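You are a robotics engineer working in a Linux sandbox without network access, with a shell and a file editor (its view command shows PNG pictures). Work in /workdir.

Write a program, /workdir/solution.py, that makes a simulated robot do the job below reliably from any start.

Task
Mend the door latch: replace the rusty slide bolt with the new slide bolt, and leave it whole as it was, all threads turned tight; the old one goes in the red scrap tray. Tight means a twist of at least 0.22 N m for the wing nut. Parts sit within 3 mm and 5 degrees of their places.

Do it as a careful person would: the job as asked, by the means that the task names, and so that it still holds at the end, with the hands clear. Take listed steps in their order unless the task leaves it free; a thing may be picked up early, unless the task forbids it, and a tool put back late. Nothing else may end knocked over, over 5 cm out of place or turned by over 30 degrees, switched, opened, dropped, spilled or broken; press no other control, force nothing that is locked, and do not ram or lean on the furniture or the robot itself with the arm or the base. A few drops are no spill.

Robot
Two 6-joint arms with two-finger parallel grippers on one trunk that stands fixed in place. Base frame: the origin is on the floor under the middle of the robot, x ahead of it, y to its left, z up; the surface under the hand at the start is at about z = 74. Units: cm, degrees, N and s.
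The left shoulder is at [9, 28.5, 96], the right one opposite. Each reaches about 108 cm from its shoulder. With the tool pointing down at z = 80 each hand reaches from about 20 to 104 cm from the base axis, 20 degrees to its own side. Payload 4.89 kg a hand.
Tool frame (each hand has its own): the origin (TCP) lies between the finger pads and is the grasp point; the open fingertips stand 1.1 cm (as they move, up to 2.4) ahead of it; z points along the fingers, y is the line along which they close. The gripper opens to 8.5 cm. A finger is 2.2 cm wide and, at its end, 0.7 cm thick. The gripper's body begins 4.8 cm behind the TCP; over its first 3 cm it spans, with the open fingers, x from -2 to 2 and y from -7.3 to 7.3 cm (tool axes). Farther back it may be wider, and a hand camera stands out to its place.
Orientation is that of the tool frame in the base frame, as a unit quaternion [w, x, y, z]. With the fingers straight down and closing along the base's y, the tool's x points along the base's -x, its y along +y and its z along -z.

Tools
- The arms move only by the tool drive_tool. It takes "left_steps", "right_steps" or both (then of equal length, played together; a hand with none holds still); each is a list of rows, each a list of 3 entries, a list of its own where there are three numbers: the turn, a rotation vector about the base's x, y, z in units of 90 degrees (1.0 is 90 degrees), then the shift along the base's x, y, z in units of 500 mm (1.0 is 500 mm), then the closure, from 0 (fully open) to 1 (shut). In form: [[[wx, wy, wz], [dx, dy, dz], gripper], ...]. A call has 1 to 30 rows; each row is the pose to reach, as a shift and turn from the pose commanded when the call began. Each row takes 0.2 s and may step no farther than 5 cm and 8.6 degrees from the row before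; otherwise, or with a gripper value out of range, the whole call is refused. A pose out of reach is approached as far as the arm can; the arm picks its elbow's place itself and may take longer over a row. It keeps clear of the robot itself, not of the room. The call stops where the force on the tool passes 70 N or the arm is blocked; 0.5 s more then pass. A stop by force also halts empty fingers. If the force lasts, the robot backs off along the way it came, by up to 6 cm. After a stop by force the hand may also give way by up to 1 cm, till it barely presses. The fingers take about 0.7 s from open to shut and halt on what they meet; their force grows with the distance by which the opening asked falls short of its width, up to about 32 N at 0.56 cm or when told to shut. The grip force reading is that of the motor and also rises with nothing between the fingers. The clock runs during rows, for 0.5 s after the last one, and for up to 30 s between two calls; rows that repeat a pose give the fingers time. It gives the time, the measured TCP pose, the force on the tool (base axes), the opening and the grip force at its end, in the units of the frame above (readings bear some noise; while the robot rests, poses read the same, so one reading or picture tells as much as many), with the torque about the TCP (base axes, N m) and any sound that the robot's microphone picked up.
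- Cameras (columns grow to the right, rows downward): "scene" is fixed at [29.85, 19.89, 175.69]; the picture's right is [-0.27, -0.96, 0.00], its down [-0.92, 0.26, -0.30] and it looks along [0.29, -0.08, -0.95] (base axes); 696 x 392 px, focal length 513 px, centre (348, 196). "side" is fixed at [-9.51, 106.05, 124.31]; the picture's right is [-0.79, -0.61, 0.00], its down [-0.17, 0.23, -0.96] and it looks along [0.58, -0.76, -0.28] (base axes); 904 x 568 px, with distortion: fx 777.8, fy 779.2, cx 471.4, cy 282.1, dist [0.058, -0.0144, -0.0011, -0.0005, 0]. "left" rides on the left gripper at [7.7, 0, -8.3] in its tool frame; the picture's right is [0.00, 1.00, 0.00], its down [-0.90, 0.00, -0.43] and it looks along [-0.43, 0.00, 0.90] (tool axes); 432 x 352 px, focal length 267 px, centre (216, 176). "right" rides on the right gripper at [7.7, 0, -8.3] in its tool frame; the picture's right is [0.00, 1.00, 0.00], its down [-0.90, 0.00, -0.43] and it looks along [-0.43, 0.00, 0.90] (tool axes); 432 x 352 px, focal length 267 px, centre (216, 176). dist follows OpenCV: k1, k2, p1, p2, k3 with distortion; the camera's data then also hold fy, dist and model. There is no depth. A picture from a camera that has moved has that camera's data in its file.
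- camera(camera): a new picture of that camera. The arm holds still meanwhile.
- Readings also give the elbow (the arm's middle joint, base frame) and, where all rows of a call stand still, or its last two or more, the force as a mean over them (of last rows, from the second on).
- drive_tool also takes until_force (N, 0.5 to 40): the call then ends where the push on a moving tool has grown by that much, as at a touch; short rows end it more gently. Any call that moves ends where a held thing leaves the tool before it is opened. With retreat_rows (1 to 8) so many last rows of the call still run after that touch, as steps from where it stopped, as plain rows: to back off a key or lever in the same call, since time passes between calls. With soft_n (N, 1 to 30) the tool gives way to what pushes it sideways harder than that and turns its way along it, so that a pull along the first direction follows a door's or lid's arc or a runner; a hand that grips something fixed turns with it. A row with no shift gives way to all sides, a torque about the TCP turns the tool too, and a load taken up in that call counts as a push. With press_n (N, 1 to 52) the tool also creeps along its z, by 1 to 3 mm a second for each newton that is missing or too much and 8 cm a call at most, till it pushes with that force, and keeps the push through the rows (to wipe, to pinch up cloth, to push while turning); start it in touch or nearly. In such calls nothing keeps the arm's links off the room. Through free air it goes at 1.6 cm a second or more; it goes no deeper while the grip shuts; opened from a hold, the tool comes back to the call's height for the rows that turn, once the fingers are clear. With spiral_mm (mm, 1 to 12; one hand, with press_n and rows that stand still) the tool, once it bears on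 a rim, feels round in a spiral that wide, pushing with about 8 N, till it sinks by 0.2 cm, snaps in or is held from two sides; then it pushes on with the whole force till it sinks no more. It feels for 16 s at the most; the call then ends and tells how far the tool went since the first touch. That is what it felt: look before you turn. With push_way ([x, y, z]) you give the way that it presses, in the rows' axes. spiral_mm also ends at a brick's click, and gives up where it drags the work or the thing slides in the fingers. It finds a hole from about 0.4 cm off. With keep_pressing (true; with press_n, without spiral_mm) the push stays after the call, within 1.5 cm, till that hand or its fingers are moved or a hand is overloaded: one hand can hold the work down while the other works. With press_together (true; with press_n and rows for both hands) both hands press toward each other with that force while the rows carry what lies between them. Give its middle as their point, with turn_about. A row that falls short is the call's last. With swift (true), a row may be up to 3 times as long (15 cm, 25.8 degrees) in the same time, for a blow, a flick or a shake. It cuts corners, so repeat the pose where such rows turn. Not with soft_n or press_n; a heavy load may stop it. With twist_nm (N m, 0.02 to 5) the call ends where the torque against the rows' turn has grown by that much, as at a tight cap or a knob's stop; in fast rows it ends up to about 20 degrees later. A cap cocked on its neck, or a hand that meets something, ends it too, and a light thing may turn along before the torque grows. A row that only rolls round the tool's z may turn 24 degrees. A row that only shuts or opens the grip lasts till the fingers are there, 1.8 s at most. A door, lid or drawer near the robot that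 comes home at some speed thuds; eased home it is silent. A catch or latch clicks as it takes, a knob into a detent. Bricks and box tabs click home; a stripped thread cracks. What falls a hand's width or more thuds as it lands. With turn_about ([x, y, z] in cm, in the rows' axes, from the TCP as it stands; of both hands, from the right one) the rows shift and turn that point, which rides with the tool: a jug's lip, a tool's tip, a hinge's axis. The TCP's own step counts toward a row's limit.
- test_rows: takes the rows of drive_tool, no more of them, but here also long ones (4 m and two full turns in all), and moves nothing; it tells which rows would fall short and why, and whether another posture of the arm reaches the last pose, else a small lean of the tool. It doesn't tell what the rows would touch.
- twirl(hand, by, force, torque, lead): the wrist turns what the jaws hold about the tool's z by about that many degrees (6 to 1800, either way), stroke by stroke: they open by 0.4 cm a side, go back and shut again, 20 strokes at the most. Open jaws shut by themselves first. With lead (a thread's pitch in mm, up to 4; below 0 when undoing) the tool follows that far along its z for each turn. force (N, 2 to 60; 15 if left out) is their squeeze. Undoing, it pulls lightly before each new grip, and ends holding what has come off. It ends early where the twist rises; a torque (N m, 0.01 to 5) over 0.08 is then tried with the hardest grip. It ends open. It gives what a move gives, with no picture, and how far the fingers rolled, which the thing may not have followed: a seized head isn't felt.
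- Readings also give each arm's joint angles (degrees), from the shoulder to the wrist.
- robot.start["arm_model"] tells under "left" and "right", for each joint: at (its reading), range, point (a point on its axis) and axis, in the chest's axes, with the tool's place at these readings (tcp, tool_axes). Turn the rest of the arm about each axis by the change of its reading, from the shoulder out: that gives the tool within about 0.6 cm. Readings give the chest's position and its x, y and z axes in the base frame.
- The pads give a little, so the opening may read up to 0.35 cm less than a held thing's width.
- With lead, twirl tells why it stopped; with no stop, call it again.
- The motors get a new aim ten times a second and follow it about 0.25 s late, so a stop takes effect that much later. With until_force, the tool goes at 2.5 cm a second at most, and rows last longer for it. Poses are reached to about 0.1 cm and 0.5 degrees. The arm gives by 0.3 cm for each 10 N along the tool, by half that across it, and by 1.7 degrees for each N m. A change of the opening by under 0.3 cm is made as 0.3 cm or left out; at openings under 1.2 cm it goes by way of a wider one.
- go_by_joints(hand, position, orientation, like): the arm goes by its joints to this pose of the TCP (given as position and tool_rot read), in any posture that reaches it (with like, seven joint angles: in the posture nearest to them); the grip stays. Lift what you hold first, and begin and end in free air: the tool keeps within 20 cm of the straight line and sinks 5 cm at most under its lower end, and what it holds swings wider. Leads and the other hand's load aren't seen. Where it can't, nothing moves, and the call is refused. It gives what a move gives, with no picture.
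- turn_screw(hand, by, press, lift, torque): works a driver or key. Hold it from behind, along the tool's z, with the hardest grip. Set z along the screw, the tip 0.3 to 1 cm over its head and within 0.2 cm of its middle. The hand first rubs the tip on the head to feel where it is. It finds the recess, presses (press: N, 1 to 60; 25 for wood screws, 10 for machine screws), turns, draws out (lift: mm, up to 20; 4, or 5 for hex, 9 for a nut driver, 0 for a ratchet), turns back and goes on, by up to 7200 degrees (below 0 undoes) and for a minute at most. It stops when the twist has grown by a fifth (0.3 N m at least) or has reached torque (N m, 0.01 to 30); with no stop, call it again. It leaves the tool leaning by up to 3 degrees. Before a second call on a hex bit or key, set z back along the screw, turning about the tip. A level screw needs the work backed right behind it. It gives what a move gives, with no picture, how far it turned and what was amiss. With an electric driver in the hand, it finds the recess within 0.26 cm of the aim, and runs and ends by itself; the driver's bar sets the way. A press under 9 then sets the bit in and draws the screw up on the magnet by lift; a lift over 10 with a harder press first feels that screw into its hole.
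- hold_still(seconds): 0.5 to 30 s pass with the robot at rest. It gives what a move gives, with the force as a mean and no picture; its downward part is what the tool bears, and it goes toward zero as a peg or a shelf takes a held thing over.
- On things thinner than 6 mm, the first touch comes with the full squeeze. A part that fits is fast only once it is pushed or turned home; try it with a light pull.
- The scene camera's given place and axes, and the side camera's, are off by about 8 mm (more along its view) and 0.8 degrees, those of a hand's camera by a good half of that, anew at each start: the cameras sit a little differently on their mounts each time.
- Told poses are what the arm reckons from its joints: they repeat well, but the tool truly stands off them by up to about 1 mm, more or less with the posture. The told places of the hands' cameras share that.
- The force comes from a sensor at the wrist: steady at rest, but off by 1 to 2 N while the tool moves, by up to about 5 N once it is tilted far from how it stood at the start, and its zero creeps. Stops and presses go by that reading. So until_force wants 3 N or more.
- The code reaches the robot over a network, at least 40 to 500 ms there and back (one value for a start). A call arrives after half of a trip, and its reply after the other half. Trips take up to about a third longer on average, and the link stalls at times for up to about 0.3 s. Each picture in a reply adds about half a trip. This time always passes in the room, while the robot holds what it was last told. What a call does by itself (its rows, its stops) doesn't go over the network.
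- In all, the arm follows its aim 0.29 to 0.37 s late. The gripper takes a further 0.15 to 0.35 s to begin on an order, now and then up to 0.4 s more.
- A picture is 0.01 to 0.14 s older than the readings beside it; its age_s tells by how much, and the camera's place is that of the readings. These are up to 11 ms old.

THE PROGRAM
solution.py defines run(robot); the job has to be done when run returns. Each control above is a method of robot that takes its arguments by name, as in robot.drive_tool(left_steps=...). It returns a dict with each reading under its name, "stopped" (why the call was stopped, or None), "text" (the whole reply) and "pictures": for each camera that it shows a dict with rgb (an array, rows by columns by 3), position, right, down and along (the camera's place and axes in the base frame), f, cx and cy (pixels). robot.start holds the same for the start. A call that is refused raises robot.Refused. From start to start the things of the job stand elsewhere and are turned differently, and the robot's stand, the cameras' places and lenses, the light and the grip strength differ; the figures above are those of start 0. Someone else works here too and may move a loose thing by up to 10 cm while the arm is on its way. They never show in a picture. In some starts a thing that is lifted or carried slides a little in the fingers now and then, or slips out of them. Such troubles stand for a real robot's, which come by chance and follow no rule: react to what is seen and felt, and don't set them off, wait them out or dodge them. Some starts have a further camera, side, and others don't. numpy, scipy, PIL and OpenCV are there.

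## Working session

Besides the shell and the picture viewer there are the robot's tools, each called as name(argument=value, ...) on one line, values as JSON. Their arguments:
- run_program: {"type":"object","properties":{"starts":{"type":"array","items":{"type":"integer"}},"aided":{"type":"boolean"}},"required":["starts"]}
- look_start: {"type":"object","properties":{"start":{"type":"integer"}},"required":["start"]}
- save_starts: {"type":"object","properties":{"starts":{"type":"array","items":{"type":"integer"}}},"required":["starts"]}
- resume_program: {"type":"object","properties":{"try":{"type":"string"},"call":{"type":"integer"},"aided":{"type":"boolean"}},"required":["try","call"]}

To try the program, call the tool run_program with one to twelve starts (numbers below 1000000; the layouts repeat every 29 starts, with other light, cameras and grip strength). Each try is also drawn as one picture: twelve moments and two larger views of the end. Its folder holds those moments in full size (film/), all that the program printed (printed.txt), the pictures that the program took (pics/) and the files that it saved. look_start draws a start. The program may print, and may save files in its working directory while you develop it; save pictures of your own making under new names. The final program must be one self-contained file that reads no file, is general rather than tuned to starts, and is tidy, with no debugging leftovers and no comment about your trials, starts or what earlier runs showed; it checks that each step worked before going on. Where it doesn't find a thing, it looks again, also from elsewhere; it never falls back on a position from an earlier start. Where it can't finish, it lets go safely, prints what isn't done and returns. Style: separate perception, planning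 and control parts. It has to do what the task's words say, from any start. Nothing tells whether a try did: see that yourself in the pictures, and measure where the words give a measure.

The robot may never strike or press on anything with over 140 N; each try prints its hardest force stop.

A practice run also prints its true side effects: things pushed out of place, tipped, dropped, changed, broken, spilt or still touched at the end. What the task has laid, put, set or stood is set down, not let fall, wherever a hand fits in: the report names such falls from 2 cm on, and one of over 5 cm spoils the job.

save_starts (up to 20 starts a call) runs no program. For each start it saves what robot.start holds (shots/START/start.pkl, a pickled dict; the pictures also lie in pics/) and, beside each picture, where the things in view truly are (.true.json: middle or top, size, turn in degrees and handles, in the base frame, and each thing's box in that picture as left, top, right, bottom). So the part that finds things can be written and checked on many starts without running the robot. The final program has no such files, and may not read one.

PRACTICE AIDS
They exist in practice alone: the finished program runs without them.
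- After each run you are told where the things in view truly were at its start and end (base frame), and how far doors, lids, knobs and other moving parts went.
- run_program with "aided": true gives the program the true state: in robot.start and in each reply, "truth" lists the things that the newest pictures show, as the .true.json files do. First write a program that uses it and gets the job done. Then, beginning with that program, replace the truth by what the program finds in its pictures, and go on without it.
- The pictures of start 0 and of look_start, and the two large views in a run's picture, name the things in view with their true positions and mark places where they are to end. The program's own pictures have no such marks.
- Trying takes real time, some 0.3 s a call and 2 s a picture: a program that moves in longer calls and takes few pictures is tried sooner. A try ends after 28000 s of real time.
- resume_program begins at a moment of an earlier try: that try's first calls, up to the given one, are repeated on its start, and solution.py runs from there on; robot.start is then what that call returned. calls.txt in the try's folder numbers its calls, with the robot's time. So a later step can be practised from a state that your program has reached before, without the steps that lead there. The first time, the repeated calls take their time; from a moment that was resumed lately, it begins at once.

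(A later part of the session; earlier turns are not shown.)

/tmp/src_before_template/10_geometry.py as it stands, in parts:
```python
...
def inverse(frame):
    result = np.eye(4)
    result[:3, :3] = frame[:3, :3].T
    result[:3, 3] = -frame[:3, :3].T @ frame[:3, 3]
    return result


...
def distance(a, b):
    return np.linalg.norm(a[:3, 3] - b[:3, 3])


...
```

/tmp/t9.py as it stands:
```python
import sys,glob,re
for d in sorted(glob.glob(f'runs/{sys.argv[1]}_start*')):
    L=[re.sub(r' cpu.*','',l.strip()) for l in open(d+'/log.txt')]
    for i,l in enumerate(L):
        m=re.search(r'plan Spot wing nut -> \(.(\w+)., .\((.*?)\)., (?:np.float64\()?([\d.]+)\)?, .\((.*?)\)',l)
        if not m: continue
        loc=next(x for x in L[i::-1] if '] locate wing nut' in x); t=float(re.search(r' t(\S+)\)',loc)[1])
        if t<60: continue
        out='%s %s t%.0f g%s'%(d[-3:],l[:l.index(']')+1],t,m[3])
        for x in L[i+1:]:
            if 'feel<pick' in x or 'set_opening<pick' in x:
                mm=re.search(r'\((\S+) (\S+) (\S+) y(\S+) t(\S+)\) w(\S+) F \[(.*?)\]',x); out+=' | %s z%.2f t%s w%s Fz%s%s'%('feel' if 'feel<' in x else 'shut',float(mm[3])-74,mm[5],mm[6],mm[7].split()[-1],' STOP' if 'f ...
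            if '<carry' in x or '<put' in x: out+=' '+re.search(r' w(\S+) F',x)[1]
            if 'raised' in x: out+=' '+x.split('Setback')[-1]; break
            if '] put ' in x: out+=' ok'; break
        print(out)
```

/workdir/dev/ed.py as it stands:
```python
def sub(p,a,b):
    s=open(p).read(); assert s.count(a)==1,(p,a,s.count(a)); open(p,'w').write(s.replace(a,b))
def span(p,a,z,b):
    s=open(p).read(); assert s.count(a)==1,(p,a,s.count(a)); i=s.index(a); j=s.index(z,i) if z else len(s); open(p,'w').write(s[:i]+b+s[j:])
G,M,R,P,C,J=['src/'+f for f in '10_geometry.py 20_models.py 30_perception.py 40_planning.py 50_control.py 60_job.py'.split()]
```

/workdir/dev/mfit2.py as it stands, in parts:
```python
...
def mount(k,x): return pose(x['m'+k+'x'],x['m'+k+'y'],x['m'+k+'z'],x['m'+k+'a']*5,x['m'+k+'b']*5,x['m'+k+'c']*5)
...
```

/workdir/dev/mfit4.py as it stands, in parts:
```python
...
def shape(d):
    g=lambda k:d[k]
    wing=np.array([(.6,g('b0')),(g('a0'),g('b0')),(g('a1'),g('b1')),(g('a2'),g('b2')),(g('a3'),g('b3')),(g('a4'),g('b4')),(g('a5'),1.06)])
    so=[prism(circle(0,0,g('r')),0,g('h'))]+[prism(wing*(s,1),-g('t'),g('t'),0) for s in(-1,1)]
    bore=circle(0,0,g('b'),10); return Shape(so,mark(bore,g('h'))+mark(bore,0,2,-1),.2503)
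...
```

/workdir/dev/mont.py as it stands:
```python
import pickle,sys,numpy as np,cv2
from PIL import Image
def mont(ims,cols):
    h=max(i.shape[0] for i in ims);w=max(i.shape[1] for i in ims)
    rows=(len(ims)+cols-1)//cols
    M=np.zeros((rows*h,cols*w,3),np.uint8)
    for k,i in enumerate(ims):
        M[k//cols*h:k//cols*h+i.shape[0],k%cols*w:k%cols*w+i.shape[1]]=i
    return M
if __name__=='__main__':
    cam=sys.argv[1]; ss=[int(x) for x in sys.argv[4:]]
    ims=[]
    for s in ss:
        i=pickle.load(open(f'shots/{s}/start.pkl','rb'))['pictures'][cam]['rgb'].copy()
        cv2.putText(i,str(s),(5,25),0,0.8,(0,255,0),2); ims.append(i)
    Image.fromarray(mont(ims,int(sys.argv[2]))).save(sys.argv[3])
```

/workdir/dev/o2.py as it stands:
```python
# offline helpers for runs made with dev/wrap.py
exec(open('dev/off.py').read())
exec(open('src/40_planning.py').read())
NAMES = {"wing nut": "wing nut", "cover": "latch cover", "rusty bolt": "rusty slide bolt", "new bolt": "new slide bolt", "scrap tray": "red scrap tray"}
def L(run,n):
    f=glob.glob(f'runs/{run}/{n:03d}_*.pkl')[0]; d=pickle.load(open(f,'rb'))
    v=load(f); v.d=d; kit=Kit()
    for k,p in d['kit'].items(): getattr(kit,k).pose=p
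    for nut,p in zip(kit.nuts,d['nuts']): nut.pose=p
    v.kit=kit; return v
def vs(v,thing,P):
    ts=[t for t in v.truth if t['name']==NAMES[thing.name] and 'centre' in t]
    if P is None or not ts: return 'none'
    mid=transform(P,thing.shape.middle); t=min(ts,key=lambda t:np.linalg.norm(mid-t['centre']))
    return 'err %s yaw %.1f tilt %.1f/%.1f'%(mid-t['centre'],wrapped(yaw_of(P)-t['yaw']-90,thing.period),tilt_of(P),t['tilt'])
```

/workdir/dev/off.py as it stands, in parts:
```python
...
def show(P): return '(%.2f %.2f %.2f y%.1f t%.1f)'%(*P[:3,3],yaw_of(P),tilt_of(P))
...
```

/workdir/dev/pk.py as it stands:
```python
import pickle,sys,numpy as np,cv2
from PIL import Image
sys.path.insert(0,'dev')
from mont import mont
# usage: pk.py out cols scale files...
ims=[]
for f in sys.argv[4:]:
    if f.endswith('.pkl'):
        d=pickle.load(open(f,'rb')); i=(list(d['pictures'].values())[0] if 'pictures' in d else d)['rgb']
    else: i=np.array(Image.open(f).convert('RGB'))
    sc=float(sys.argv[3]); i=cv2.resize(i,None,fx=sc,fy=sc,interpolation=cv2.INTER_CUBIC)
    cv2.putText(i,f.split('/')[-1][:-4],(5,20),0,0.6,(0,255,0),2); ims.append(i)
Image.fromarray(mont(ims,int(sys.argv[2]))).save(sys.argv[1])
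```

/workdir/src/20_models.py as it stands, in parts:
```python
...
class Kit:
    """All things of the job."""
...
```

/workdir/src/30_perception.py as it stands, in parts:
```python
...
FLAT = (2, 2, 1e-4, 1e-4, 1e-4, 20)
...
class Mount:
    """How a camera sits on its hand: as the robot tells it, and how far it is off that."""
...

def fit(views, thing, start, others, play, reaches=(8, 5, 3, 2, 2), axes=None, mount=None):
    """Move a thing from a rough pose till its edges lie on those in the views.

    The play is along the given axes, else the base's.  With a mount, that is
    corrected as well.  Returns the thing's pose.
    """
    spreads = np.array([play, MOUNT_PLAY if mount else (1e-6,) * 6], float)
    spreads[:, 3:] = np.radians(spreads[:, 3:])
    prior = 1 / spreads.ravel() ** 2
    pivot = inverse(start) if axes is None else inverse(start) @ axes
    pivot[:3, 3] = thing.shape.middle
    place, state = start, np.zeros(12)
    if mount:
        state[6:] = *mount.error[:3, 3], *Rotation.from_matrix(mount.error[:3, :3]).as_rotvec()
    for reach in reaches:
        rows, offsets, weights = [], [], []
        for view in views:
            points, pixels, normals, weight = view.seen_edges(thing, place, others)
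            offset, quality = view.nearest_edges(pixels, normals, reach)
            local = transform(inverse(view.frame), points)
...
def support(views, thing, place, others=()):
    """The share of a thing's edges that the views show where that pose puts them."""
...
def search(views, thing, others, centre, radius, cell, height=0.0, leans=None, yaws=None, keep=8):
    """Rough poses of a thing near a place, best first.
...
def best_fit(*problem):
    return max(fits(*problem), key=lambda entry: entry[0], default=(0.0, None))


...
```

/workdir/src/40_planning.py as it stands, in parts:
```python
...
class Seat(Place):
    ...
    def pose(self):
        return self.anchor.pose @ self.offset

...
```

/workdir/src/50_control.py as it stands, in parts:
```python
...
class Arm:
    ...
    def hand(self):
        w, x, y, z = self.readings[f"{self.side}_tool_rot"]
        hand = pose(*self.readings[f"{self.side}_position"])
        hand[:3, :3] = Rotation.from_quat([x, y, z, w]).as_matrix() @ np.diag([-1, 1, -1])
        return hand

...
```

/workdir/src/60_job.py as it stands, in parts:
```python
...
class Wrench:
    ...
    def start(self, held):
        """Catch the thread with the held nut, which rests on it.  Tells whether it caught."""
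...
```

```bash
cd /workdir; python3 /tmp/t9.py 018 | awk '{printf "%s %s%s %s %s ", $1,$2,$3,$4,$5; for(i=6;i<=NF;i++) if(i>=12) printf "%s ",$i; print ""}' | sort -k4,4 -k3,3 | cut -c1-130
```

```text
339 [169294] t155 g1.6 STOP | shut z5.53 t12.1 w1.68 Fz1.7 1.68 1.68 1.68 1.68 ok 
338 [465837] t78 g1.9 | shut z5.41 t12.0 w1.12 Fz-0.3 1.12 1.12 1.12 1.12 ok 
332 [349532] t88 g1.9 STOP ('the fingers met something on their way down') 
333 [451677] t89 g1.9 | shut z2.75 t45.9 w1.12 Fz9.5 1.12 1.12 1.12 1.12 ok 
342 [619857] t89 g1.9 | shut z2.98 t15.3 w1.68 Fz1.2 1.68 1.68 1.68 1.68 ok 
341 [389742] t96 g1.9 | shut z2.50 t45.7 w1.68 Fz1.7 1.68 1.68 1.68 1.68 ok 
338 [202409] t96 g3.8 | shut z2.61 t14.9 w0.00 Fz-0.5 ('the fingers missed it') 
337 [191288] t97 g3.8 | shut z2.25 t0.1 w4.03 Fz3.2 4.03 4.03 4.03 0.31 ('it slipped in the fingers') 
341 [279540] t78 g3.9 | shut z2.60 t15.0 w0.00 Fz-0.1 ('the fingers missed it') 
338 [243474] t85 g3.9 | shut z2.64 t33.0 w1.20 Fz6.2 1.20 1.20 1.20 0.20 ('it slipped in the fingers') 
341 [323615] t87 g3.9 | shut z2.41 t0.1 w0.00 Fz7.3 ('the fingers missed it') 
333 [402603] t88 g3.9 | shut z2.41 t1.3 w0.88 Fz3.4 0.00 ('it slipped in the fingers') 
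338 [273521] t88 g3.9 | shut z2.40 t0.0 w0.00 Fz0.1 ('the fingers missed it') 
338 [525935] t88 g3.9 | shut z2.64 t32.7 w1.60 Fz4.4 1.60 1.60 1.60 1.60 ok 
339 [703782] t88 g3.9 | shut z2.64 t15.1 w0.36 Fz6.2 0.36 0.36 0.36 0.36 ok 
335 [491810] t89 g3.9 | shut z2.36 t0.4 w0.00 Fz5.1 ('the fingers missed it') 
341 [437834] t89 g3.9 | shut z2.56 t14.6 w0.00 Fz0.9 ('the fingers missed it') 
332 [379581] t90 g3.9 | shut z2.61 t15.0 w1.59 Fz4.1 1.59 1.59 1.59 1.59 ok 
334 [334516] t90 g3.9 | shut z2.61 t14.7 w0.00 Fz7.1 ('the fingers missed it') 
335 [349597] t90 g3.9 | shut z2.60 t14.7 w0.35 Fz1.5 0.35 0.35 0.35 0.35 0.35 0.35 0.35 0.35 0.35 ok 
338 [219436] t90 g3.9 | shut z2.40 t0.2 w0.00 Fz3.7 ('the fingers missed it') 
342 [537751] t90 g3.9 | shut z2.54 t15.1 w1.60 Fz3.1 1.60 1.60 1.60 1.60 ok 
333 [481722] t91 g3.9 | shut z2.23 t0.1 w4.03 Fz-0.2 2.21 ('it slipped in the fingers') 
334 [358547] t91 g3.9 | shut z2.60 t15.3 w1.57 Fz6.8 1.57 1.57 1.57 1.57 ok 
335 [299525] t91 g3.9 | shut z2.37 t0.2 w0.00 Fz4. ('the fingers missed it') 
335 [470784] t92 g3.9 | shut z2.36 t0.1 w0.00 Fz4.9 ('the fingers missed it') 
334 [286452] t94 g3.9 | shut z2.58 t15.4 w0.35 Fz0.2 0.35 0.35 0.35 0.35 ok 
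333 [163268] t96 g3.9 | shut z2.58 t15.1 w1.61 Fz5.5 1.61 1.61 1.61 1.61 ok 
332 [165268] t97 g3.9 | shut z2.40 t0.2 w1.59 Fz5.2 1.59 1.59 1.59 1.59 ok 
338 [301560] t99 g3.9 | shut z2.43 t0.1 w1.64 Fz5.1 1.64 1.64 1.64 1.64 ok 
342 [642891] t85 g4.0 | shut z2.46 t7.2 w4.17 Fz1.2 4.17 4.17 4.17 4.17 ok 
333 [310482] t86 g4.0 | shut z2.59 t8.2 w4.16 Fz0.3 4.16 4.16 4.16 4.16 ok 
335 [245431] t86 g4.0 | shut z2.57 t7.8 w4.16 Fz0.2 4.16 4.16 4.16 4.16 ok 
338 [397721] t87 g4.0 | shut z3.54 t16.9 w2.76 Fz15.9 2.76 0.00 ('it slipped in the fingers') 
343 [285436] t87 g4.0 | shut z2.50 t6.0 w4.15 Fz3.4 4.15 4.15 4.15 4.15 ok 
336 [173333] t88 g4.0 | shut z2.62 t9.0 w4.16 Fz-0.3 4.16 4.16 4.16 4.16 ok 
336 [412724] t88 g4.0 | shut z2.59 t8.1 w4.16 Fz2. 4.16 4.16 4.16 4.16 ok 
332 [495754] t89 g4.0 | shut z2.59 t7.9 w4.15 Fz0.1 4.15 4.15 4.15 4.15 ok 
333 [226364] t89 g4.0 | shut z2.62 t15.0 w1.61 Fz5.3 1.61 1.61 1.61 1.61 1.61 ok 
335 [508838] t89 g4.0 | shut z3.18 t7.6 w2.84 Fz10. 2.84 2.84 2.84 2.84 ok 
338 [152318] t89 g4.0 | shut z2.59 t8.1 w4.16 Fz0. 4.16 4.16 4.16 4.16 ok 
339 [421519] t89 g4.0 | shut z2.55 t6.8 w4.16 Fz0.4 4.16 4.16 4.16 4.16 ok 
343 [557868] t89 g4.0 | shut z3.22 t16.2 w2.79 Fz0.4 2.79 2.79 2.79 2.79 2.79 ok 
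334 [526787] t90 g4.0 | shut z2.74 t16.2 w4.15 Fz0.7 4.15 4.15 4.15 4.15 ok 
336 [152297] t90 g4.0 | shut z2.63 t8.8 w4.16 Fz2.8 4.16 2.39 ('it slipped in the fingers') 
336 [442769] t90 g4.0 | shut z2.58 t7.0 w4.16 Fz-0.3 4.16 4.16 4.16 4.16 ok 
337 [357537] t90 g4.0 | shut z2.57 t7.9 w4.17 Fz-0.3 4.17 4.17 4.17 4.17 ok 
332 [219338] t91 g4.0 | shut z2.57 t7.8 w4.15 Fz-0.1 4.15 4.15 4.15 4.15 ok 
334 [212357] t91 g4.0 | shut z5.36 t17.5 w1.16 Fz1.9 0.00 ('it slipped in the fingers') 
342 [151242] t91 g4.0 | shut z3.19 t16.8 w2.83 Fz10.6 2.83 2.80 2.80 2.80 ok 
343 [192312] t91 g4.0 | shut z2.62 t14.6 w0.37 Fz7.6 0.37 0.00 ('it slipped in the fingers') 
343 [471731] t91 g4.0 | shut z2.91 t17.6 w4.11 Fz5.1 0.00 ('it slipped in the fingers') 
343 [505792] t92 g4.0 | shut z2.63 t9.0 w4.15 Fz0.7 4.15 4.15 4.15 4.15 ok 
337 [329499] t93 g4.0 | shut z2.69 t15.4 w0.36 Fz0.8 0.36 0.00 ('it slipped in the fingers') 
339 [497641] t93 g4.0 | shut z2.59 t7.7 w4.16 Fz0.2 4.16 4.16 4.16 4.16 ok 
338 [424763] t94 g4.0 | shut z3.26 t16.8 w2.84 Fz9.7 2.80 2.80 2.80 2.80 ok 
332 [467715] t95 g4.0 | shut z3.23 t17.4 w2.75 Fz11.6 1.13 1.13 ('it slipped in the fingers') 
337 [270407] t95 g4.0 | shut z2.53 t7.2 w4.17 Fz0.5 4.17 4.17 4.17 4.17 ok 
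341 [296567] t95 g4.0 | shut z2.60 t15.2 w0.36 Fz6.2 0.36 0.00 ('it slipped in the fingers') 
342 [416589] t95 g4.0 | shut z2.50 t15.0 w0.00 Fz1.6 ('the fingers missed it') 
333 [283451] t97 g4.0 | shut z3.25 t16.6 w2.81 Fz13.5 2.81 0.00 ('it slipped in the fingers') 
339 [780913] t97 g4.0 | shut z2.55 t6.8 w4.16 Fz4. 4.16 4.16 4.16 4.16 ok 
343 [257394] t97 g4.0 | shut z2.55 t7.2 w4.15 Fz0.7 4.15 2.99 ('it slipped in the fingers') 
336 [269487] t98 g4.0 | shut z2.61 t8.2 w4.16 Fz2.5 4.16 4.16 4.16 4.16 ok 
343 [360553] t98 g4.0 | shut z2.27 t0.2 w4.05 Fz2.8 4.05 4.05 4.05 4.05 ok 
333 [136236] t120 g4.1 | shut z2.45 t33.0 w4.16 Fz-0.2 3.04 ('it slipped in the fingers') 
341 [455863] t120 g4.1 | shut z2.48 t33.1 w4.17 Fz3.5 4.17 4.17 4.17 4.17 ok 
339 [199341] t121 g4.1 | shut z2.51 t33.2 w4.16 Fz4.3 4.16 4.16 4.16 4.16 ok 
333 [508757] t122 g4.1 | shut z2.47 t32.8 w4.16 Fz3.3 4.16 4.16 4.16 4.16 4.16 ok 
334 [413623] t122 g4.1 | shut z2.47 t33.6 w4.15 Fz-1.4 4.15 4.15 4.15 4.15 ok 
334 [615910] t122 g4.1 | shut z2.43 t33.4 w4.15 Fz0.6 4.15 4.15 4.15 4.15 ok 
336 [364645] t122 g4.1 | shut z2.48 t33.1 w4.16 Fz1. 4.16 4.16 4.16 4.16 ok 
338 [495888] t124 g4.1 | shut z2.23 t0.1 w4.16 Fz2.6 4.16 4.16 4.16 4.16 ok 
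332 [260401] t68 g4.1 | shut z5.50 t12.1 w4.15 Fz3. 4.15 4.15 4.15 4.15 ok 
339 [470602] t79 g4.1 | shut z5.33 t19.8 w4.16 Fz1.6 4.16 0.00 ('it slipped in the fingers') 
333 [376574] t86 g4.1 | shut z3.23 t21.7 w1.27 Fz5. 0.00 ('it slipped in the fingers') 
342 [495692] t87 g4.1 | shut z3.29 t18.0 w1.29 Fz5.2 0.00 ('it slipped in the fingers') 
342 [476669] t88 g4.1 | shut z3.32 t17.2 w1.29 Fz5.6 0.00 ('it slipped in the fingers') 
342 [593824] t89 g4.1 | shut z3.41 t21.8 w1.20 Fz5.2 0.00 ('it slipped in the fingers') 
342 [458640] t90 g4.1 | shut z3.56 t24.4 w0.00 Fz-1.3 ('the fingers missed it') 
342 [440614] t92 g4.1 | shut z3.53 t23.0 w0.00 Fz0.1 ('the fingers missed it') 
337 [489722] t97 g4.1 | shut z3.29 t21.6 w1.23 Fz5. 1.20 1.20 1.20 1.20 ok 
```

```bash
cd /workdir; for s in 335 341; do echo == $s; grep -n -B16 -A12 "not between" runs/018_start$s/log.txt | head -34 | cut -c1-210; done
```

```text
== 335
56-[59 94]      l move<travel 11  (74.38 -0.64 87.99 y0.0 t0.4) w8.51 F [-1.1  0.5 -0.7] M [-0.07 -0.16  0.01]  
57-[60 94]    pic 020_confirm_l.pkl
58-[60 94] fits   wing nut n1 0.19 (74.32 -0.69 78.20 y-5.7 t7.9) cpu 0.0
59-[60 94] fits   wing nut n8 0.70 (75.17 0.09 77.71 y0.0 t0.5) cpu 0.1
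60-[60 94] recognise wing nut (75.15 0.09 77.72 y-0.0 t0.0) cpu 0.4
61-[60 94] fits   latch n1 0.75 (79.57 0.11 74.00 y-0.1 t0.0) cpu 0.0
62-[60 94] locate wing nut (75.15 0.09 77.72 y-0.0 t0.0) err [ 0.05  0.09 -0.02] yaw -0.0 truetilt 0.0 cpu 0.5
63-[62 94] plan Spot wing nut -> ('left', '(0.00 0.00 2.90 y-0.0 t0.0)', np.float64(4.1), '(-22.00 -14.00 0.00 y0.0 t0.0)') cpu 0.7
64-[63 98]      l move<travel 3  (75.14 0.12 84.63 y-0.1 t0.4) w5.63 F [-1.2  0.4  0.2] M [-0.05 -0.18  0.02]  
65-[64 98]    pic 021_pick_l.pkl
66-[64 98] fits   wing nut n1 0.73 (75.15 0.07 77.72 y-0.2 t0.0) cpu 0.0
67-[65 100]      l move<pick 2  (75.14 0.12 83.48 y-0.1 t0.4) w5.63 F [-0.3  0.   0.6] M [ 0.   -0.06  0.01]  
68-[66 102]      l feel<pick 8 {'until_force': 5} (75.19 0.10 80.45 y-0.1 t0.4) w5.63 F [-0.8  0.5  0.5] M [-0.07 -0.12  0.01]  
69-[67 104]      l set_opening<pick 3  (75.19 0.07 80.49 y-0.1 t0.3) w4.16 F [-0.3  0.6  0.2] M [-0.08 -0.08  0.01]  
70-[68 106]      l turn<undo 4  (75.17 0.14 80.49 y89.8 t0.3) w4.16 F [-3.7  0.9  2.7] M [ 0.02  0.   -0.02]  
71-[69 112]      l grip_again<undo 12  (75.17 0.14 80.49 y-90.0 t0.2) w4.16 F [-3.5  0.8  0.8] M [-0.02  0.    0.01]  
72:[69 112] undo raised Setback('the wing nut is not between the fingers')
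73:[69 112] pick raised Setback('the wing nut is not between the fingers')
74-[70 114]      l set_opening<let_go 3  (75.21 0.12 80.45 y-90.0 t0.2) w5.63 F [-0.4  0.3  0.6] M [-0.04 -0.06  0.01]  
75-[71 116]      l let_go<bring 3  (75.23 0.12 84.49 y-90.0 t0.2) w5.63 F [-0.6  0.4 -0.3] M [-0.05 -0.1   0.  ]  
76-[74 118]      l move<travel 2  (75.19 0.14 87.97 y-90.0 t0.2) w5.63 F [-0.2  0.4 -0.3] M [-0.06 -0.05  0.  ]  
77-[75 123]      l move<travel 22  (75.19 0.04 88.01 y75.0 t0.3) w8.51 F [-0.4  0.7  0.3] M [-0.11 -0.08  0.  ]  
78-[76 123]    pic 022_confirm_l.pkl
79-[78 127]      l move<travel 11  (75.20 0.02 88.03 y-0.3 t0.3) w8.51 F [-0.5  0.4  0.4] M [-0.07 -0.09  0.  ]  
80-[79 127]    pic 023_confirm_l.pkl
81-[79 127] fits   wing nut n1 0.32 (75.20 0.09 77.75 y-0.7 t2.8) cpu 0.0
82-[79 127] fits   wing nut n8 0.73 (75.20 0.09 77.76 y89.8 t1.9) cpu 0.1
83-[79 127] recognise wing nut (75.17 0.07 77.72 y90.0 t0.0) cpu 0.4
84-[82 130]      l move<travel 3  (75.20 0.06 88.04 y15.1 t0.3) w8.51 F [-0.6  0.   0.4] M [-0.01 -0.09  0.01]  
85-[83 130]    pic 024_confirm_l.pkl
== 341
164-[146 240]    pic 035_confirm_r.pkl
165-[146 240] fits   wing nut n1 0.53 (60.18 -5.02 77.62 y-179.7 t1.9) cpu 0.0
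166-[146 240] fits   wing nut n8 0.53 (60.17 -5.02 77.62 y0.4 t1.8) cpu 0.1
167-[146 240] fits   wing nut n16 0.52 (60.24 -5.15 77.55 y178.8 t6.5) cpu 0.2
168-[146 240] recognise wing nut (60.11 -5.02 77.72 y0.4 t0.0) cpu 1.3
169-[146 240] fits   latch n1 0.60 (64.57 -5.02 74.00 y0.2 t0.0) cpu 0.0
170-[146 240] locate wing nut (60.11 -5.02 77.72 y0.4 t0.0) err [ 0.01 -0.02 -0.02] yaw 0.4 truetilt 0.0 cpu 1.3
171-[148 240] plan Spot wing nut -> ('right', '(0.00 0.00 2.90 y0.0 t0.0)', np.float64(4.1), '(-22.00 -14.00 0.00 y0.0 t0.0)') cpu 0.6
172-[149 245]      r move<travel 3  (60.11 -5.03 84.64 y0.3 t0.1) w5.61 F [0.5 0.1 0.5] M [-0.03  0.08  0.  ]  
173-[150 245]    pic 036_pick_r.pkl
174-[150 245] fits   wing nut n1 0.53 (60.12 -5.02 77.72 y0.3 t0.0) cpu 0.0
175-[151 248]      r move<pick 2  (60.12 -5.03 83.41 y0.3 t0.1) w5.61 F [0.5 0.5 0.4] M [-0.07  0.08  0.01]  
176-[152 250]      r feel<pick 8 {'until_force': 5} (60.20 -5.03 80.43 y0.3 t0.2) w5.61 F [-0.5  1.2  1.2] M [-0.17 -0.07  0.  ]  
177-[153 253]      r set_opening<pick 3  (60.21 -5.05 80.46 y0.3 t0.1) w4.17 F [-0.5  1.   0.8] M [-0.17 -0.06  0.01]  
178-[154 255]      r turn<undo 4  (60.17 -4.99 80.51 y90.2 t0.2) w4.17 F [-1.5  1.1  2.6] M [-0.16 -0.04 -0.03]  
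179-[155 260]      r grip_again<undo 12  (60.17 -5.04 80.51 y-90.2 t0.2) w4.17 F [-0.2  0.8  0.9] M [-0.11  0.    0.  ]  
180:[155 260] undo raised Setback('the wing nut is not between the fingers')
181:[155 260] pick raised Setback('the wing nut is not between the fingers')
182-[156 262]      r set_opening<let_go 3  (60.17 -5.04 80.51 y-90.2 t0.2) w5.64 F [0.  0.9 0.7] M [-0.12  0.01  0.  ]  
183-[157 264]      r let_go<bring 3  (60.17 -5.05 84.47 y-90.2 t0.3) w5.64 F [0.  0.3 0.4] M [-0.05  0.01 -0.02]  
184-[160 266]      r move<travel 2  (60.16 -5.01 88.04 y-90.2 t0.3) w5.64 F [-0.1  0.1  0.1] M [-0.01 -0.02 -0.02]  
185-[161 268]      r move<travel 3  (60.15 -5.01 88.03 y-74.8 t0.2) w8.52 F [ 0.3  1.3 -0.5] M [-0.18  0.05 -0.01]  
186-[162 268]    pic 037_confirm_r.pkl
187-[164 272]      r move<travel 11  (60.13 -5.02 88.00 y0.1 t0.2) w8.52 F [-0.1  1.   0.2] M [-0.15 -0.01 -0.01]  
188-[165 272]    pic 038_confirm_r.pkl
189-[165 272] fits   wing nut n1 0.19 (60.20 -5.00 77.58 y2.3 t1.8) cpu 0.0
190-[165 272] fits   wing nut n8 0.56 (60.15 -5.02 77.65 y90.1 t1.5) cpu 0.1
191-[165 272] fits   wing nut n16 0.41 (60.08 -4.99 78.75 y95.3 t153.6) cpu 0.1
192-[165 272] recognise wing nut (60.15 -4.98 77.72 y89.9 t0.0) cpu 1.1
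193-[168 276]      r move<travel 3  (60.14 -5.02 88.01 y14.8 t0.2) w8.52 F [ 0.4  0.3 -0.4] M [-0.05  0.05  0.  ]  
```

```bash
cd /workdir; sed -n 1,50p runs/018_start335/log.txt | cut -c1-200; grep -h "measure_latch" runs/01[5-8]*/log.txt | grep -v pic | cut -c1-150 | awk '{print $0}' | python3 -c "
import sys,re
for l in sys.stdin:
    m=re.findall(r'\((\S+) (\S+) 74.00 y(\S+) t',l)
    if len(m)==2:
        d=[float(a)-float(b) for a,b in zip(*m)]
        if max(map(abs,d[:2]))>.2 or abs(d[2])>.4: print(l.strip())
    else: print('??',l.strip())
"
```

```text
[1 3]      l move<travel 8  (41.97 49.98 104.99 y0.1 t0.0) w8.51 F [-0.8 -0.5  0.4] M [ 0.08 -0.12  0.  ]  
[2 5]      r move<travel 9  (41.98 -50.02 104.99 y0.0 t0.1) w8.51 F [0.2 0.7 0.8] M [-0.1   0.03  0.  ]  
[3 5]    pic 001_hints_s.pkl
[3 5] hints latch ['(80.55 0.05 74.00 y-0.2 t0.0)', '(80.55 0.07 74.00 y179.7 t0.0)', '(80.05 0.23 74.00 y-13.7 t0.0)'] cpu 1.3
[5 12]      l move<travel 17  (76.55 0.04 104.97 y0.1 t0.1) w8.51 F [-0.9  0.2  0.1] M [-0.04 -0.13  0.  ]  
[6 12]    pic 002_measure_latch_l.pkl
[6 12] fits   latch n4 0.74 (79.38 0.48 74.00 y0.3 t0.0) cpu 0.1
[8 14]      l move<travel 4  (79.41 0.44 95.99 y0.1 t0.0) w8.51 F [-0.9  0.2 -0.7] M [-0.03 -0.13 -0.01]  
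[9 14]    pic 003_measure_latch_l.pkl
[11 17]      l move<travel 4  (77.41 -5.58 87.97 y0.1 t0.1) w8.51 F [-0.5  0.6  0.2] M [-0.09 -0.08  0.01]  
[12 17]    pic 004_measure_latch_l.pkl
[14 20]      l move<travel 5  (77.36 6.46 88.07 y0.1 t0.0) w8.51 F [-0.9 -0.4  0.6] M [ 0.06 -0.15  0.01]  
[15 20]    pic 005_measure_latch_l.pkl
[17 24]      l move<travel 13  (79.39 0.48 88.03 y89.7 t0.4) w8.51 F [-0.7  0.8  0.6] M [-0.11 -0.08  0.01]  
[18 24]    pic 006_measure_latch_l.pkl
[20 31]      l move<travel 24  (79.40 0.52 88.02 y-90.1 t0.3) w8.51 F [-1.3  0.8  0.4] M [-0.12 -0.18 -0.01]  
[21 31]    pic 007_measure_latch_l.pkl
[22 36]      l move<travel 18  (42.02 50.02 104.96 y-0.2 t0.2) w8.51 F [-1.1  0.1 -0.5] M [-0.02 -0.17  0.  ]  
[24 41]      r move<travel 17  (79.47 0.05 95.93 y0.1 t0.0) w8.51 F [-0.4  0.2  1. ] M [-0.04 -0.06  0.01]  
[25 41]    pic 008_measure_latch_r.pkl
[27 43]      r move<travel 4  (77.53 -5.96 88.05 y0.0 t0.0) w8.51 F [-0.5  0.7  0.5] M [-0.1  -0.06 -0.01]  
[28 43]    pic 009_measure_latch_r.pkl
[30 46]      r move<travel 5  (77.49 6.10 88.02 y0.1 t0.0) w8.51 F [ 0.2  0.  -0.2] M [0.01 0.02 0.  ]  
[31 46]    pic 010_measure_latch_r.pkl
[33 50]      r move<travel 13  (79.58 0.06 88.01 y89.9 t0.3) w8.51 F [ 0.1  1.  -0.1] M [-0.16  0.03  0.  ]  
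[34 50]    pic 011_measure_latch_r.pkl
[36 57]      r move<travel 24  (79.60 0.06 88.01 y-90.2 t0.3) w8.51 F [ 0.   0.1 -0.1] M [-0.03  0.    0.  ]  
[37 57]    pic 012_measure_latch_r.pkl
[37 57] fits   leaflet n8 0.74 (93.17 9.53 74.00 y11.4 t0.0) cpu 0.1
[37 57] leaflet_pose (93.17 9.53 74.00 y11.4 t0.0) cpu 0.7
[37 57] measure_latch True {'left': '(79.54 0.09 74.00 y-0.0 t0.0)', 'right': '(78.78 -0.67 74.00 y0.2 t0.5)'} cpu 2.0
[38 63]      r move<travel 18  (41.96 -49.95 104.95 y0.0 t0.3) w8.51 F [-0.9  0.7  0.8] M [-0.11 -0.12  0.  ]  
[39 63]    pic 013_hints_s.pkl
[39 63] hints scrap tray ['(81.74 -27.94 74.00 y-0.9 t0.0)', '(81.60 -27.78 74.00 y177.4 t0.0)', '(81.43 -27.64 74.00 y9.0 t0.0)'] cpu 1.1
[41 68]      r move<travel 13  (81.79 -27.92 94.79 y74.2 t0.3) w8.51 F [-0.2  0.5 -0.1] M [-0.08 -0.03  0.  ]  
[42 68]    pic 014_confirm_r.pkl
[44 72]      r move<travel 11  (81.78 -27.93 94.81 y-1.0 t0.3) w8.51 F [-0.6 -0.1  0.8] M [ 0.   -0.08  0.01]  
[45 72]    pic 015_confirm_r.pkl
[45 72] fits   scrap tray n1 0.51 (81.25 -28.24 74.11 y0.5 t0.4) cpu 0.0
[45 72] fits   scrap tray n8 0.57 (80.95 -28.34 74.22 y-0.0 t2.5) cpu 0.1
[45 72] recognise scrap tray (80.90 -28.25 74.00 y0.4 t0.0) cpu 0.6
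[45 72] locate scrap tray (80.90 -28.25 74.00 y0.4 t0.0) err [ 0.4  -0.75  0.  ] yaw 0.4 truetilt 0.0 cpu 0.7
[46 77]      r move<travel 13  (42.00 -49.97 105.00 y0.0 t0.3) w8.51 F [0.4 0.9 0.1] M [-0.12  0.07  0.  ]  
[47 77]    pic 016_hints_s.pkl
[47 77] hints new bolt ['(70.85 28.64 74.00 y-176.4 t0.0)', '(71.13 24.38 74.00 y3.6 t0.0)', '(79.88 16.25 74.00 y89.9 t0.0)'] cpu 0.6
[49 82]      l move<travel 11  (70.87 28.60 88.04 y-71.3 t0.1) w8.51 F [-0.8  0.2 -0.4] M [-0.04 -0.12  0.01]  
[50 82]    pic 017_confirm_l.pkl
[52 86]      l move<travel 11  (70.85 28.59 88.06 y3.6 t0.2) w8.51 F [-1.1  0.9  0. ] M [-0.14 -0.16  0.  ]  
[53 86]    pic 018_confirm_l.pkl
[53 86] fits   new bolt n1 0.18 (70.63 28.39 74.05 y-172.9 t0.8) cpu 0.0
[37 57] measure_latch True {'right': '(69.50 0.01 74.00 y0.1 t0.0)', 'left': '(69.50 -0.13 74.00 y-0.4 t0.3)'} cpu 2.0
[37 57] measure_latch True {'left': '(79.54 0.09 74.00 y-0.0 t0.0)', 'right': '(78.78 -0.67 74.00 y0.2 t0.5)'} cpu 2.0
[37 55] measure_latch True {'right': '(69.52 -4.97 74.00 y0.3 t0.0)', 'left': '(69.51 -4.97 74.00 y-0.2 t0.5)'} cpu 2.0
[37 61] measure_latch True {'right': '(64.57 -5.04 74.00 y0.2 t0.0)', 'left': '(63.77 -5.73 74.00 y-0.1 t0.1)'} cpu 2.0
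```

```bash
cd /workdir; cat > /tmp/t10.py <<'E'
exec(open('dev/o2.py').read())
def redo(run,verbose=True):
    k=Kit(); latch=k.shut_latch
    ov=L(run,2); ov.mount.error=np.eye(4); x,y=ov.hand[:2,3]
    _,place=best_fit([ov],latch,search([ov],latch,(),(x+4,y),14,0.3,keep=4),(),FLAT)
    out=[]
    for first in (3,8):
        views=[]; mount=None
        for n in range(first,first+5):
            v=L(run,n); mount=mount or Mount(v.mount.told); v.mount=mount; views.append(v)
            place=fit(views,latch,place,(),FLAT,(14,10,7,5,3,2),mount=mount)
            R=place[:3,:3]
            if verbose: print(n,show(place),'%.1e'%np.abs(R@R.T-np.eye(3)).max(),'%.2f'%support(views,latch,place),mount.error[:3,3])
        out.append((show(place),'%.2f'%support(views,latch,place)))
    return out
if __name__=='__main__':
    for r in sys.argv[1:]: print(redo(r))
E
python3 /tmp/t10.py 018_start335 018_start341
```

```text
3 (79.21 0.31 74.00 y0.2 t0.0) 5.8e-15 0.79 [ 0.01  0.09 -0.32]
4 (79.15 0.25 74.00 y0.0 t0.0) 7.4e-14 0.79 [ 0.01  0.09 -0.34]
5 (79.16 0.25 74.00 y-0.0 t0.0) 9.6e-13 0.81 [-0.    0.08 -0.34]
6 (79.54 0.10 74.00 y-0.0 t0.0) 1.3e-11 0.80 [-0.16  0.43 -0.18]
7 (79.54 0.09 74.00 y-0.0 t0.0) 1.6e-10 0.79 [-0.16  0.43 -0.17]
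8 (78.98 -0.54 74.00 y0.0 t0.0) 2.1e-09 0.78 [ 0.04 -0.04  0.3 ]
9 (78.87 -0.74 74.00 y0.0 t0.0) 2.8e-08 0.80 [ 0.02 -0.08  0.28]
10 (78.81 -0.68 74.00 y0.2 t0.0) 3.6e-07 0.80 [ 0.01 -0.09  0.28]
11 (78.78 -0.67 74.00 y0.2 t0.0) 4.7e-06 0.71 [ 0.02 -0.11  0.26]
12 (78.78 -0.67 74.00 y0.2 t0.0) 6.0e-05 0.67 [ 0.01 -0.11  0.27]
[('(79.54 0.09 74.00 y-0.0 t0.0)', '0.79'), ('(78.78 -0.67 74.00 y0.2 t0.0)', '0.67')]
3 (64.93 -4.96 74.00 y0.2 t0.0) 9.9e-15 0.63 [-0.02  0.05 -0.19]
4 (64.84 -4.87 74.00 y0.5 t0.0) 1.3e-13 0.64 [-0.    0.06 -0.22]
5 (64.93 -4.92 74.00 y0.2 t0.0) 1.7e-12 0.64 [ 0.    0.04 -0.2 ]
6 (64.57 -5.05 74.00 y0.2 t0.0) 2.2e-11 0.63 [-0.14 -0.27 -0.35]
7 (64.57 -5.04 74.00 y0.2 t0.0) 2.8e-10 0.61 [-0.13 -0.25 -0.36]
8 (63.85 -5.23 74.00 y0.2 t0.0) 3.7e-09 0.68 [ 0.01 -0.07  0.48]
9 (63.71 -5.29 74.00 y-0.1 t0.0) 4.8e-08 0.72 [ 0.   -0.1   0.46]
10 (63.71 -5.29 74.00 y-0.1 t0.0) 6.2e-07 0.72 [-0.   -0.11  0.45]
11 (63.79 -5.69 74.00 y-0.1 t0.1) 8.1e-06 0.64 [-0.4  -0.04  0.49]
12 (63.77 -5.73 74.00 y-0.1 t0.5) 1.0e-04 0.60 [-0.46 -0.05  0.48]
[('(64.57 -5.04 74.00 y0.2 t0.0)', '0.61'), ('(63.77 -5.73 74.00 y-0.1 t0.5)', '0.60')]
```

```bash
cd /workdir; python3 - <<'E'
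exec(open('dev/ed.py').read())
sub(R,'''    pivot = inverse(start) if axes is None else inverse(start) @ axes
    pivot[:3, 3] = thing.shape.middle
''','''    pivot = pose(*thing.shape.middle)
    pivot[:3, :3] = Rotation.from_matrix(start[:3, :3].T @ axes[:3, :3]).as_matrix()
''')
sub(R,'''reaches=(8, 5, 3, 2, 2), axes=None, mount=None):''','''reaches=(8, 5, 3, 2, 2), axes=np.eye(4), mount=None):''')
E
cat > /tmp/t11.py <<'E'
exec(open('dev/o2.py').read())
import os
for d in sorted(glob.glob('runs/01[5-8]_start*')):
    run=os.path.basename(d)
    if 'told' not in L(run,3).d: continue
    k=Kit(); latch=k.shut_latch
    ov=L(run,2); ov.mount.error=np.eye(4); x,y=ov.hand[:2,3]
    _,place=best_fit([ov],latch,search([ov],latch,(),(x+4,y),14,0.3,keep=4),(),FLAT)
    out=run
    for first in (3,8):
        views=[]; mount=None
        for n in range(first,first+5):
            v=L(run,n); mount=mount or Mount(v.mount.told); v.mount=mount; views.append(v)
            place=fit(views,latch,place,(),FLAT,(14,10,7,5,3,2),mount=mount)
            if n==first+2: p0=place
        out+=' | %s jump %.2f %s'%(np.array([support([v],latch,place) for v in views]),distance(p0,place),mount.error[:3,3])
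    print(out)
E
python3 /tmp/t11.py
```

```text
016_start300 | [0.73 0.76 0.76 0.7  0.72] jump 0.53 [-0.05 -0.38 -0.65] | [0.74 0.77 0.78 0.7  0.42] jump 0.30 [-0.23 -0.14 -0.05]
016_start301 | [0.77 0.77 0.8  0.75 0.73] jump 0.57 [-0.53 -0.28  0.24] | [0.77 0.72 0.74 0.69 0.14] jump 0.49 [ 0.33 -0.19 -0.8 ]
016_start302 | [0.8  0.79 0.82 0.75 0.39] jump 0.61 [-0.54  0.25 -0.34] | [0.73 0.77 0.79 0.72 0.74] jump 0.46 [-0.03  0.53 -0.25]
016_start303 | [0.8  0.78 0.78 0.75 0.76] jump 0.68 [ 0.22 -0.6  -0.22] | [0.68 0.74 0.74 0.67 0.69] jump 0.38 [ 0.24 -0.26 -0.12]
016_start304 | [0.65 0.68 0.73 0.64 0.06] jump 0.22 [ 0.16 -0.03  0.7 ] | [0.78 0.8  0.81 0.75 0.72] jump 0.15 [ 0.12 -0.22  1.11]
016_start305 | [0.69 0.72 0.75 0.66 0.14] jump 0.60 [-0.51 -0.2  -0.38] | [0.82 0.78 0.79 0.75 0.75] jump 0.67 [-0.24 -0.39 -0.98]
016_start306 | [0.75 0.8  0.79 0.73 0.75] jump 0.56 [ 0.38 -0.25 -0.64] | [0.72 0.73 0.73 0.65 0.68] jump 0.20 [ 0.13  0.02 -0.53]
016_start307 | [0.78 0.8  0.81 0.74 0.73] jump 0.09 [-0.07  0.01 -0.11] | [0.78 0.75 0.79 0.71 0.69] jump 0.80 [ 0.52 -0.56 -0.21]
016_start308 | [0.75 0.73 0.78 0.73 0.26] jump 0.30 [-0.05  0.46 -0.55] | [0.73 0.73 0.76 0.69 0.69] jump 0.25 [0.16 0.1  0.25]
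016_start309 | [0.68 0.68 0.71 0.62 0.64] jump 0.26 [0.11 0.05 0.62] | [0.79 0.8  0.82 0.76 0.76] jump 0.49 [-0.2   0.45  0.05]
016_start310 | [0.71 0.72 0.74 0.65 0.5 ] jump 0.05 [ 0.05 -0.23  0.81] | [0.79 0.78 0.79 0.74 0.76] jump 0.79 [-0.79  0.06 -0.43]
016_start311 | [0.75 0.79 0.8  0.74 0.74] jump 0.26 [ 0.17 -0.05 -0.4 ] | [0.79 0.78 0.8  0.74 0.77] jump 0.57 [ 0.53  0.15 -0.72]
017_start320 | [0.78 0.78 0.8  0.75 0.04] jump 0.17 [ 0.15 -0.16  0.42] | [0.74 0.73 0.74 0.71 0.7 ] jump 0.22 [-0.05 -0.28  0.31]
017_start321 | [0.73 0.76 0.78 0.7  0.72] jump 0.70 [-0.47  0.45  0.26] | [0.74 0.77 0.79 0.75 0.73] jump 0.29 [ 0.27 -0.03  0.1 ]
017_start322 | [0.77 0.77 0.78 0.72 0.74] jump 0.25 [-0.24  0.27 -0.79] | [0.73 0.73 0.77 0.65 0.66] jump 0.22 [ 0.13 -0.23  0.17]
017_start323 | [0.78 0.77 0.79 0.72 0.13] jump 0.42 [-0.41 -0.13  0.  ] | [0.75 0.76 0.78 0.72 0.73] jump 0.53 [ 0.31 -0.43 -0.06]
017_start324 | [0.72 0.75 0.76 0.69 0.17] jump 0.28 [-0.2   0.38 -0.8 ] | [0.78 0.78 0.77 0.73 0.74] jump 0.46 [ 0.1  -0.44  0.22]
017_start325 | [0.76 0.78 0.8  0.7  0.68] jump 0.79 [ 0.45 -0.45 -0.91] | [0.75 0.8  0.8  0.75 0.74] jump 0.28 [0.16 0.2  0.14]
017_start326 | [0.79 0.8  0.8  0.76 0.29] jump 0.45 [ 0.44 -0.08  1.01] | [0.75 0.78 0.79 0.74 0.74] jump 0.39 [ 0.04  0.48 -0.36]
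017_start327 | [0.71 0.74 0.76 0.66 0.67] jump 0.55 [-0.15 -0.62  0.38] | [0.61 0.67 0.69 0.63 0.64] jump 0.43 [ 0.17  0.52 -0.48]
017_start328 | [0.76 0.76 0.81 0.74 0.26] jump 0.23 [ 0.04  0.01 -1.01] | [0.77 0.78 0.79 0.72 0.71] jump 0.29 [ 0.29 -0.03  0.14]
017_start329 | [0.8  0.8  0.8  0.76 0.76] jump 0.32 [-0.17  0.19  0.45] | [0.79 0.78 0.79 0.73 0.44] jump 0.27 [-0.09 -0.25  0.04]
017_start330 | [0.78 0.77 0.79 0.7  0.17] jump 0.25 [ 0.25 -0.2   1.28] | [0.69 0.67 0.7  0.61 0.63] jump 0.15 [ 0.08  0.12 -0.01]
017_start331 | [0.81 0.82 0.82 0.76 0.51] jump 0.20 [-0.1  -0.08 -0.29] | [0.8  0.78 0.81 0.72 0.17] jump 0.16 [-0.09 -0.06 -0.26]
018_start332 | [0.75 0.76 0.78 0.7  0.74] jump 0.44 [ 0.37  0.16 -0.03] | [0.78 0.8  0.81 0.75 0.39] jump 0.10 [-0.03  0.12 -0.01]
018_start333 | [0.74 0.75 0.78 0.7  0.72] jump 0.09 [ 0.09  0.19 -0.85] | [0.73 0.74 0.76 0.68 0.69] jump 0.37 [ 0.18 -0.27 -0.13]
018_start334 | [0.78 0.77 0.8  0.75 0.75] jump 0.66 [-0.19 -0.55 -0.27] | [0.66 0.68 0.7  0.64 0.4 ] jump 0.20 [-0.1  -0.14 -0.03]
018_start335 | [0.79 0.8  0.83 0.76 0.77] jump 0.42 [-0.16  0.43 -0.17] | [0.77 0.82 0.8  0.37 0.48] jump 0.03 [ 0.01 -0.11  0.27]
018_start336 | [0.79 0.79 0.82 0.76 0.75] jump 0.26 [-0.18 -0.    0.67] | [0.77 0.75 0.77 0.72 0.7 ] jump 0.70 [ 0.58 -0.24 -0.54]
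018_start337 | [0.68 0.69 0.74 0.68 0.67] jump 0.40 [-0.39  0.02  0.52] | [0.79 0.79 0.82 0.79 0.14] jump 0.51 [-0.46  0.17  0.16]
018_start338 | [0.73 0.75 0.81 0.69 0.7 ] jump 0.31 [ 0.26 -0.13 -0.23] | [0.75 0.78 0.8  0.73 0.73] jump 0.58 [0.53 0.07 0.57]
018_start339 | [0.71 0.74 0.75 0.69 0.42] jump 0.32 [-0.19  0.22  0.02] | [0.75 0.77 0.79 0.7  0.72] jump 0.60 [-0.51  0.4  -0.47]
018_start340 | [0.7  0.72 0.76 0.67 0.37] jump 0.48 [-0.43 -0.2   0.03] | [0.76 0.79 0.8  0.75 0.74] jump 0.04 [-0.01  0.19 -0.7 ]
018_start341 | [0.62 0.64 0.66 0.56 0.57] jump 0.38 [-0.13 -0.25 -0.36] | [0.69 0.75 0.74 0.3  0.42] jump 0.44 [-0.46 -0.05  0.48]
018_start342 | [0.74 0.76 0.77 0.68 0.7 ] jump 0.33 [-0.32 -0.1  -0.18] | [0.76 0.78 0.8  0.74 0.75] jump 0.09 [ 0.09  0.08 -0.14]
018_start343 | [0.72 0.71 0.72 0.69 0.34] jump 0.66 [-0.48  0.44 -0.05] | [0.75 0.8  0.81 0.74 0.73] jump 0.57 [0.39 0.09 1.18]
```

```bash
cd /workdir; python3 dev/pk.py v/a.png 4 1 runs/016_start301/012* runs/016_start304/007* runs/017_start320/007* runs/017_start326/007* runs/016_start300/012* runs/018_start340/007* runs/017_start331/012* runs/018_start337/012*; for r in 016_start304 017_start320; do grep -B8 "007_" runs/$r/log.txt | cut -c1-260; done
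```

```text
[27 23]    test: right hand would fall short: row 2 (row 2: joint 6 at its end (1 is at the shoulder); short by 2.2 cm and 75.0 degrees; another posture of the arm reaches the last pose)
[28 23]    test: right hand would fall short: row 2 (row 2: joint 6 at its end (1 is at the shoulder); short by 2.5 cm and 75.0 degrees; another posture of the arm reaches the last pose)
[29 23]    test: right hand would fall short: row 2 (row 2: joint 6 at its end (1 is at the shoulder); short by 2.8 cm and 75.0 degrees; another posture of the arm reaches the last pose)
[30 23]    test: right hand would fall short: row 2 (row 2: joint 6 at its end (1 is at the shoulder); short by 3.1 cm and 76.0 degrees; another posture of the arm reaches the last pose)
[31 23]    test: right hand would fall short: row 2 (row 2: joint 6 at its end (1 is at the shoulder); short by 3.4 cm and 76.0 degrees; another posture of the arm reaches the last pose)
[32 23]    test: right hand would fall short: row 2 (row 2: joint 6 at its end (1 is at the shoulder); short by 3.7 cm and 76.0 degrees; another posture of the arm reaches the last pose)
[33 23]    test: right hand would fall short: row 2 (row 2: joint 6 at its end (1 is at the shoulder); short by 4.0 cm and 77.0 degrees; another posture of the arm reaches the last pose)
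[34 32]      r move<travel 24  (39.71 -18.39 88.02 y-90.2 t0.3) w8.52 F [ 0.7  0.5 -0.7] M [-0.07  0.1   0.  ]  
[35 32]    pic 007_measure_latch_r.pkl
[27 22]    test: right hand would fall short: row 2 (row 2: joint 6 at its end (1 is at the shoulder); short by 2.3 cm and 77.0 degrees; another posture of the arm reaches the last pose)
[28 22]    test: right hand would fall short: row 2 (row 2: joint 6 at its end (1 is at the shoulder); short by 2.6 cm and 78.0 degrees; another posture of the arm reaches the last pose)
[29 22]    test: right hand would fall short: row 2 (row 2: joint 6 at its end (1 is at the shoulder); short by 2.9 cm and 78.0 degrees; another posture of the arm reaches the last pose)
[30 22]    test: right hand would fall short: row 2 (row 2: joint 6 at its end (1 is at the shoulder); short by 3.2 cm and 78.0 degrees; another posture of the arm reaches the last pose)
[31 22]    test: right hand would fall short: row 2 (row 2: joint 6 at its end (1 is at the shoulder); short by 3.5 cm and 79.0 degrees; another posture of the arm reaches the last pose)
[32 22]    test: right hand would fall short: row 2 (row 2: joint 6 at its end (1 is at the shoulder); short by 3.8 cm and 79.0 degrees; another posture of the arm reaches the last pose)
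[33 22]    test: right hand would fall short: row 2 (row 2: joint 6 at its end (1 is at the shoulder); short by 4.1 cm and 79.0 degrees; another posture of the arm reaches the last pose)
[34 31]      r move<travel 24  (49.15 -17.16 88.00 y-90.0 t0.2) w8.51 F [ 0.1 -0.2  0.4] M [0.03 0.03 0.02]  
[35 31]    pic 007_measure_latch_r.pkl
```

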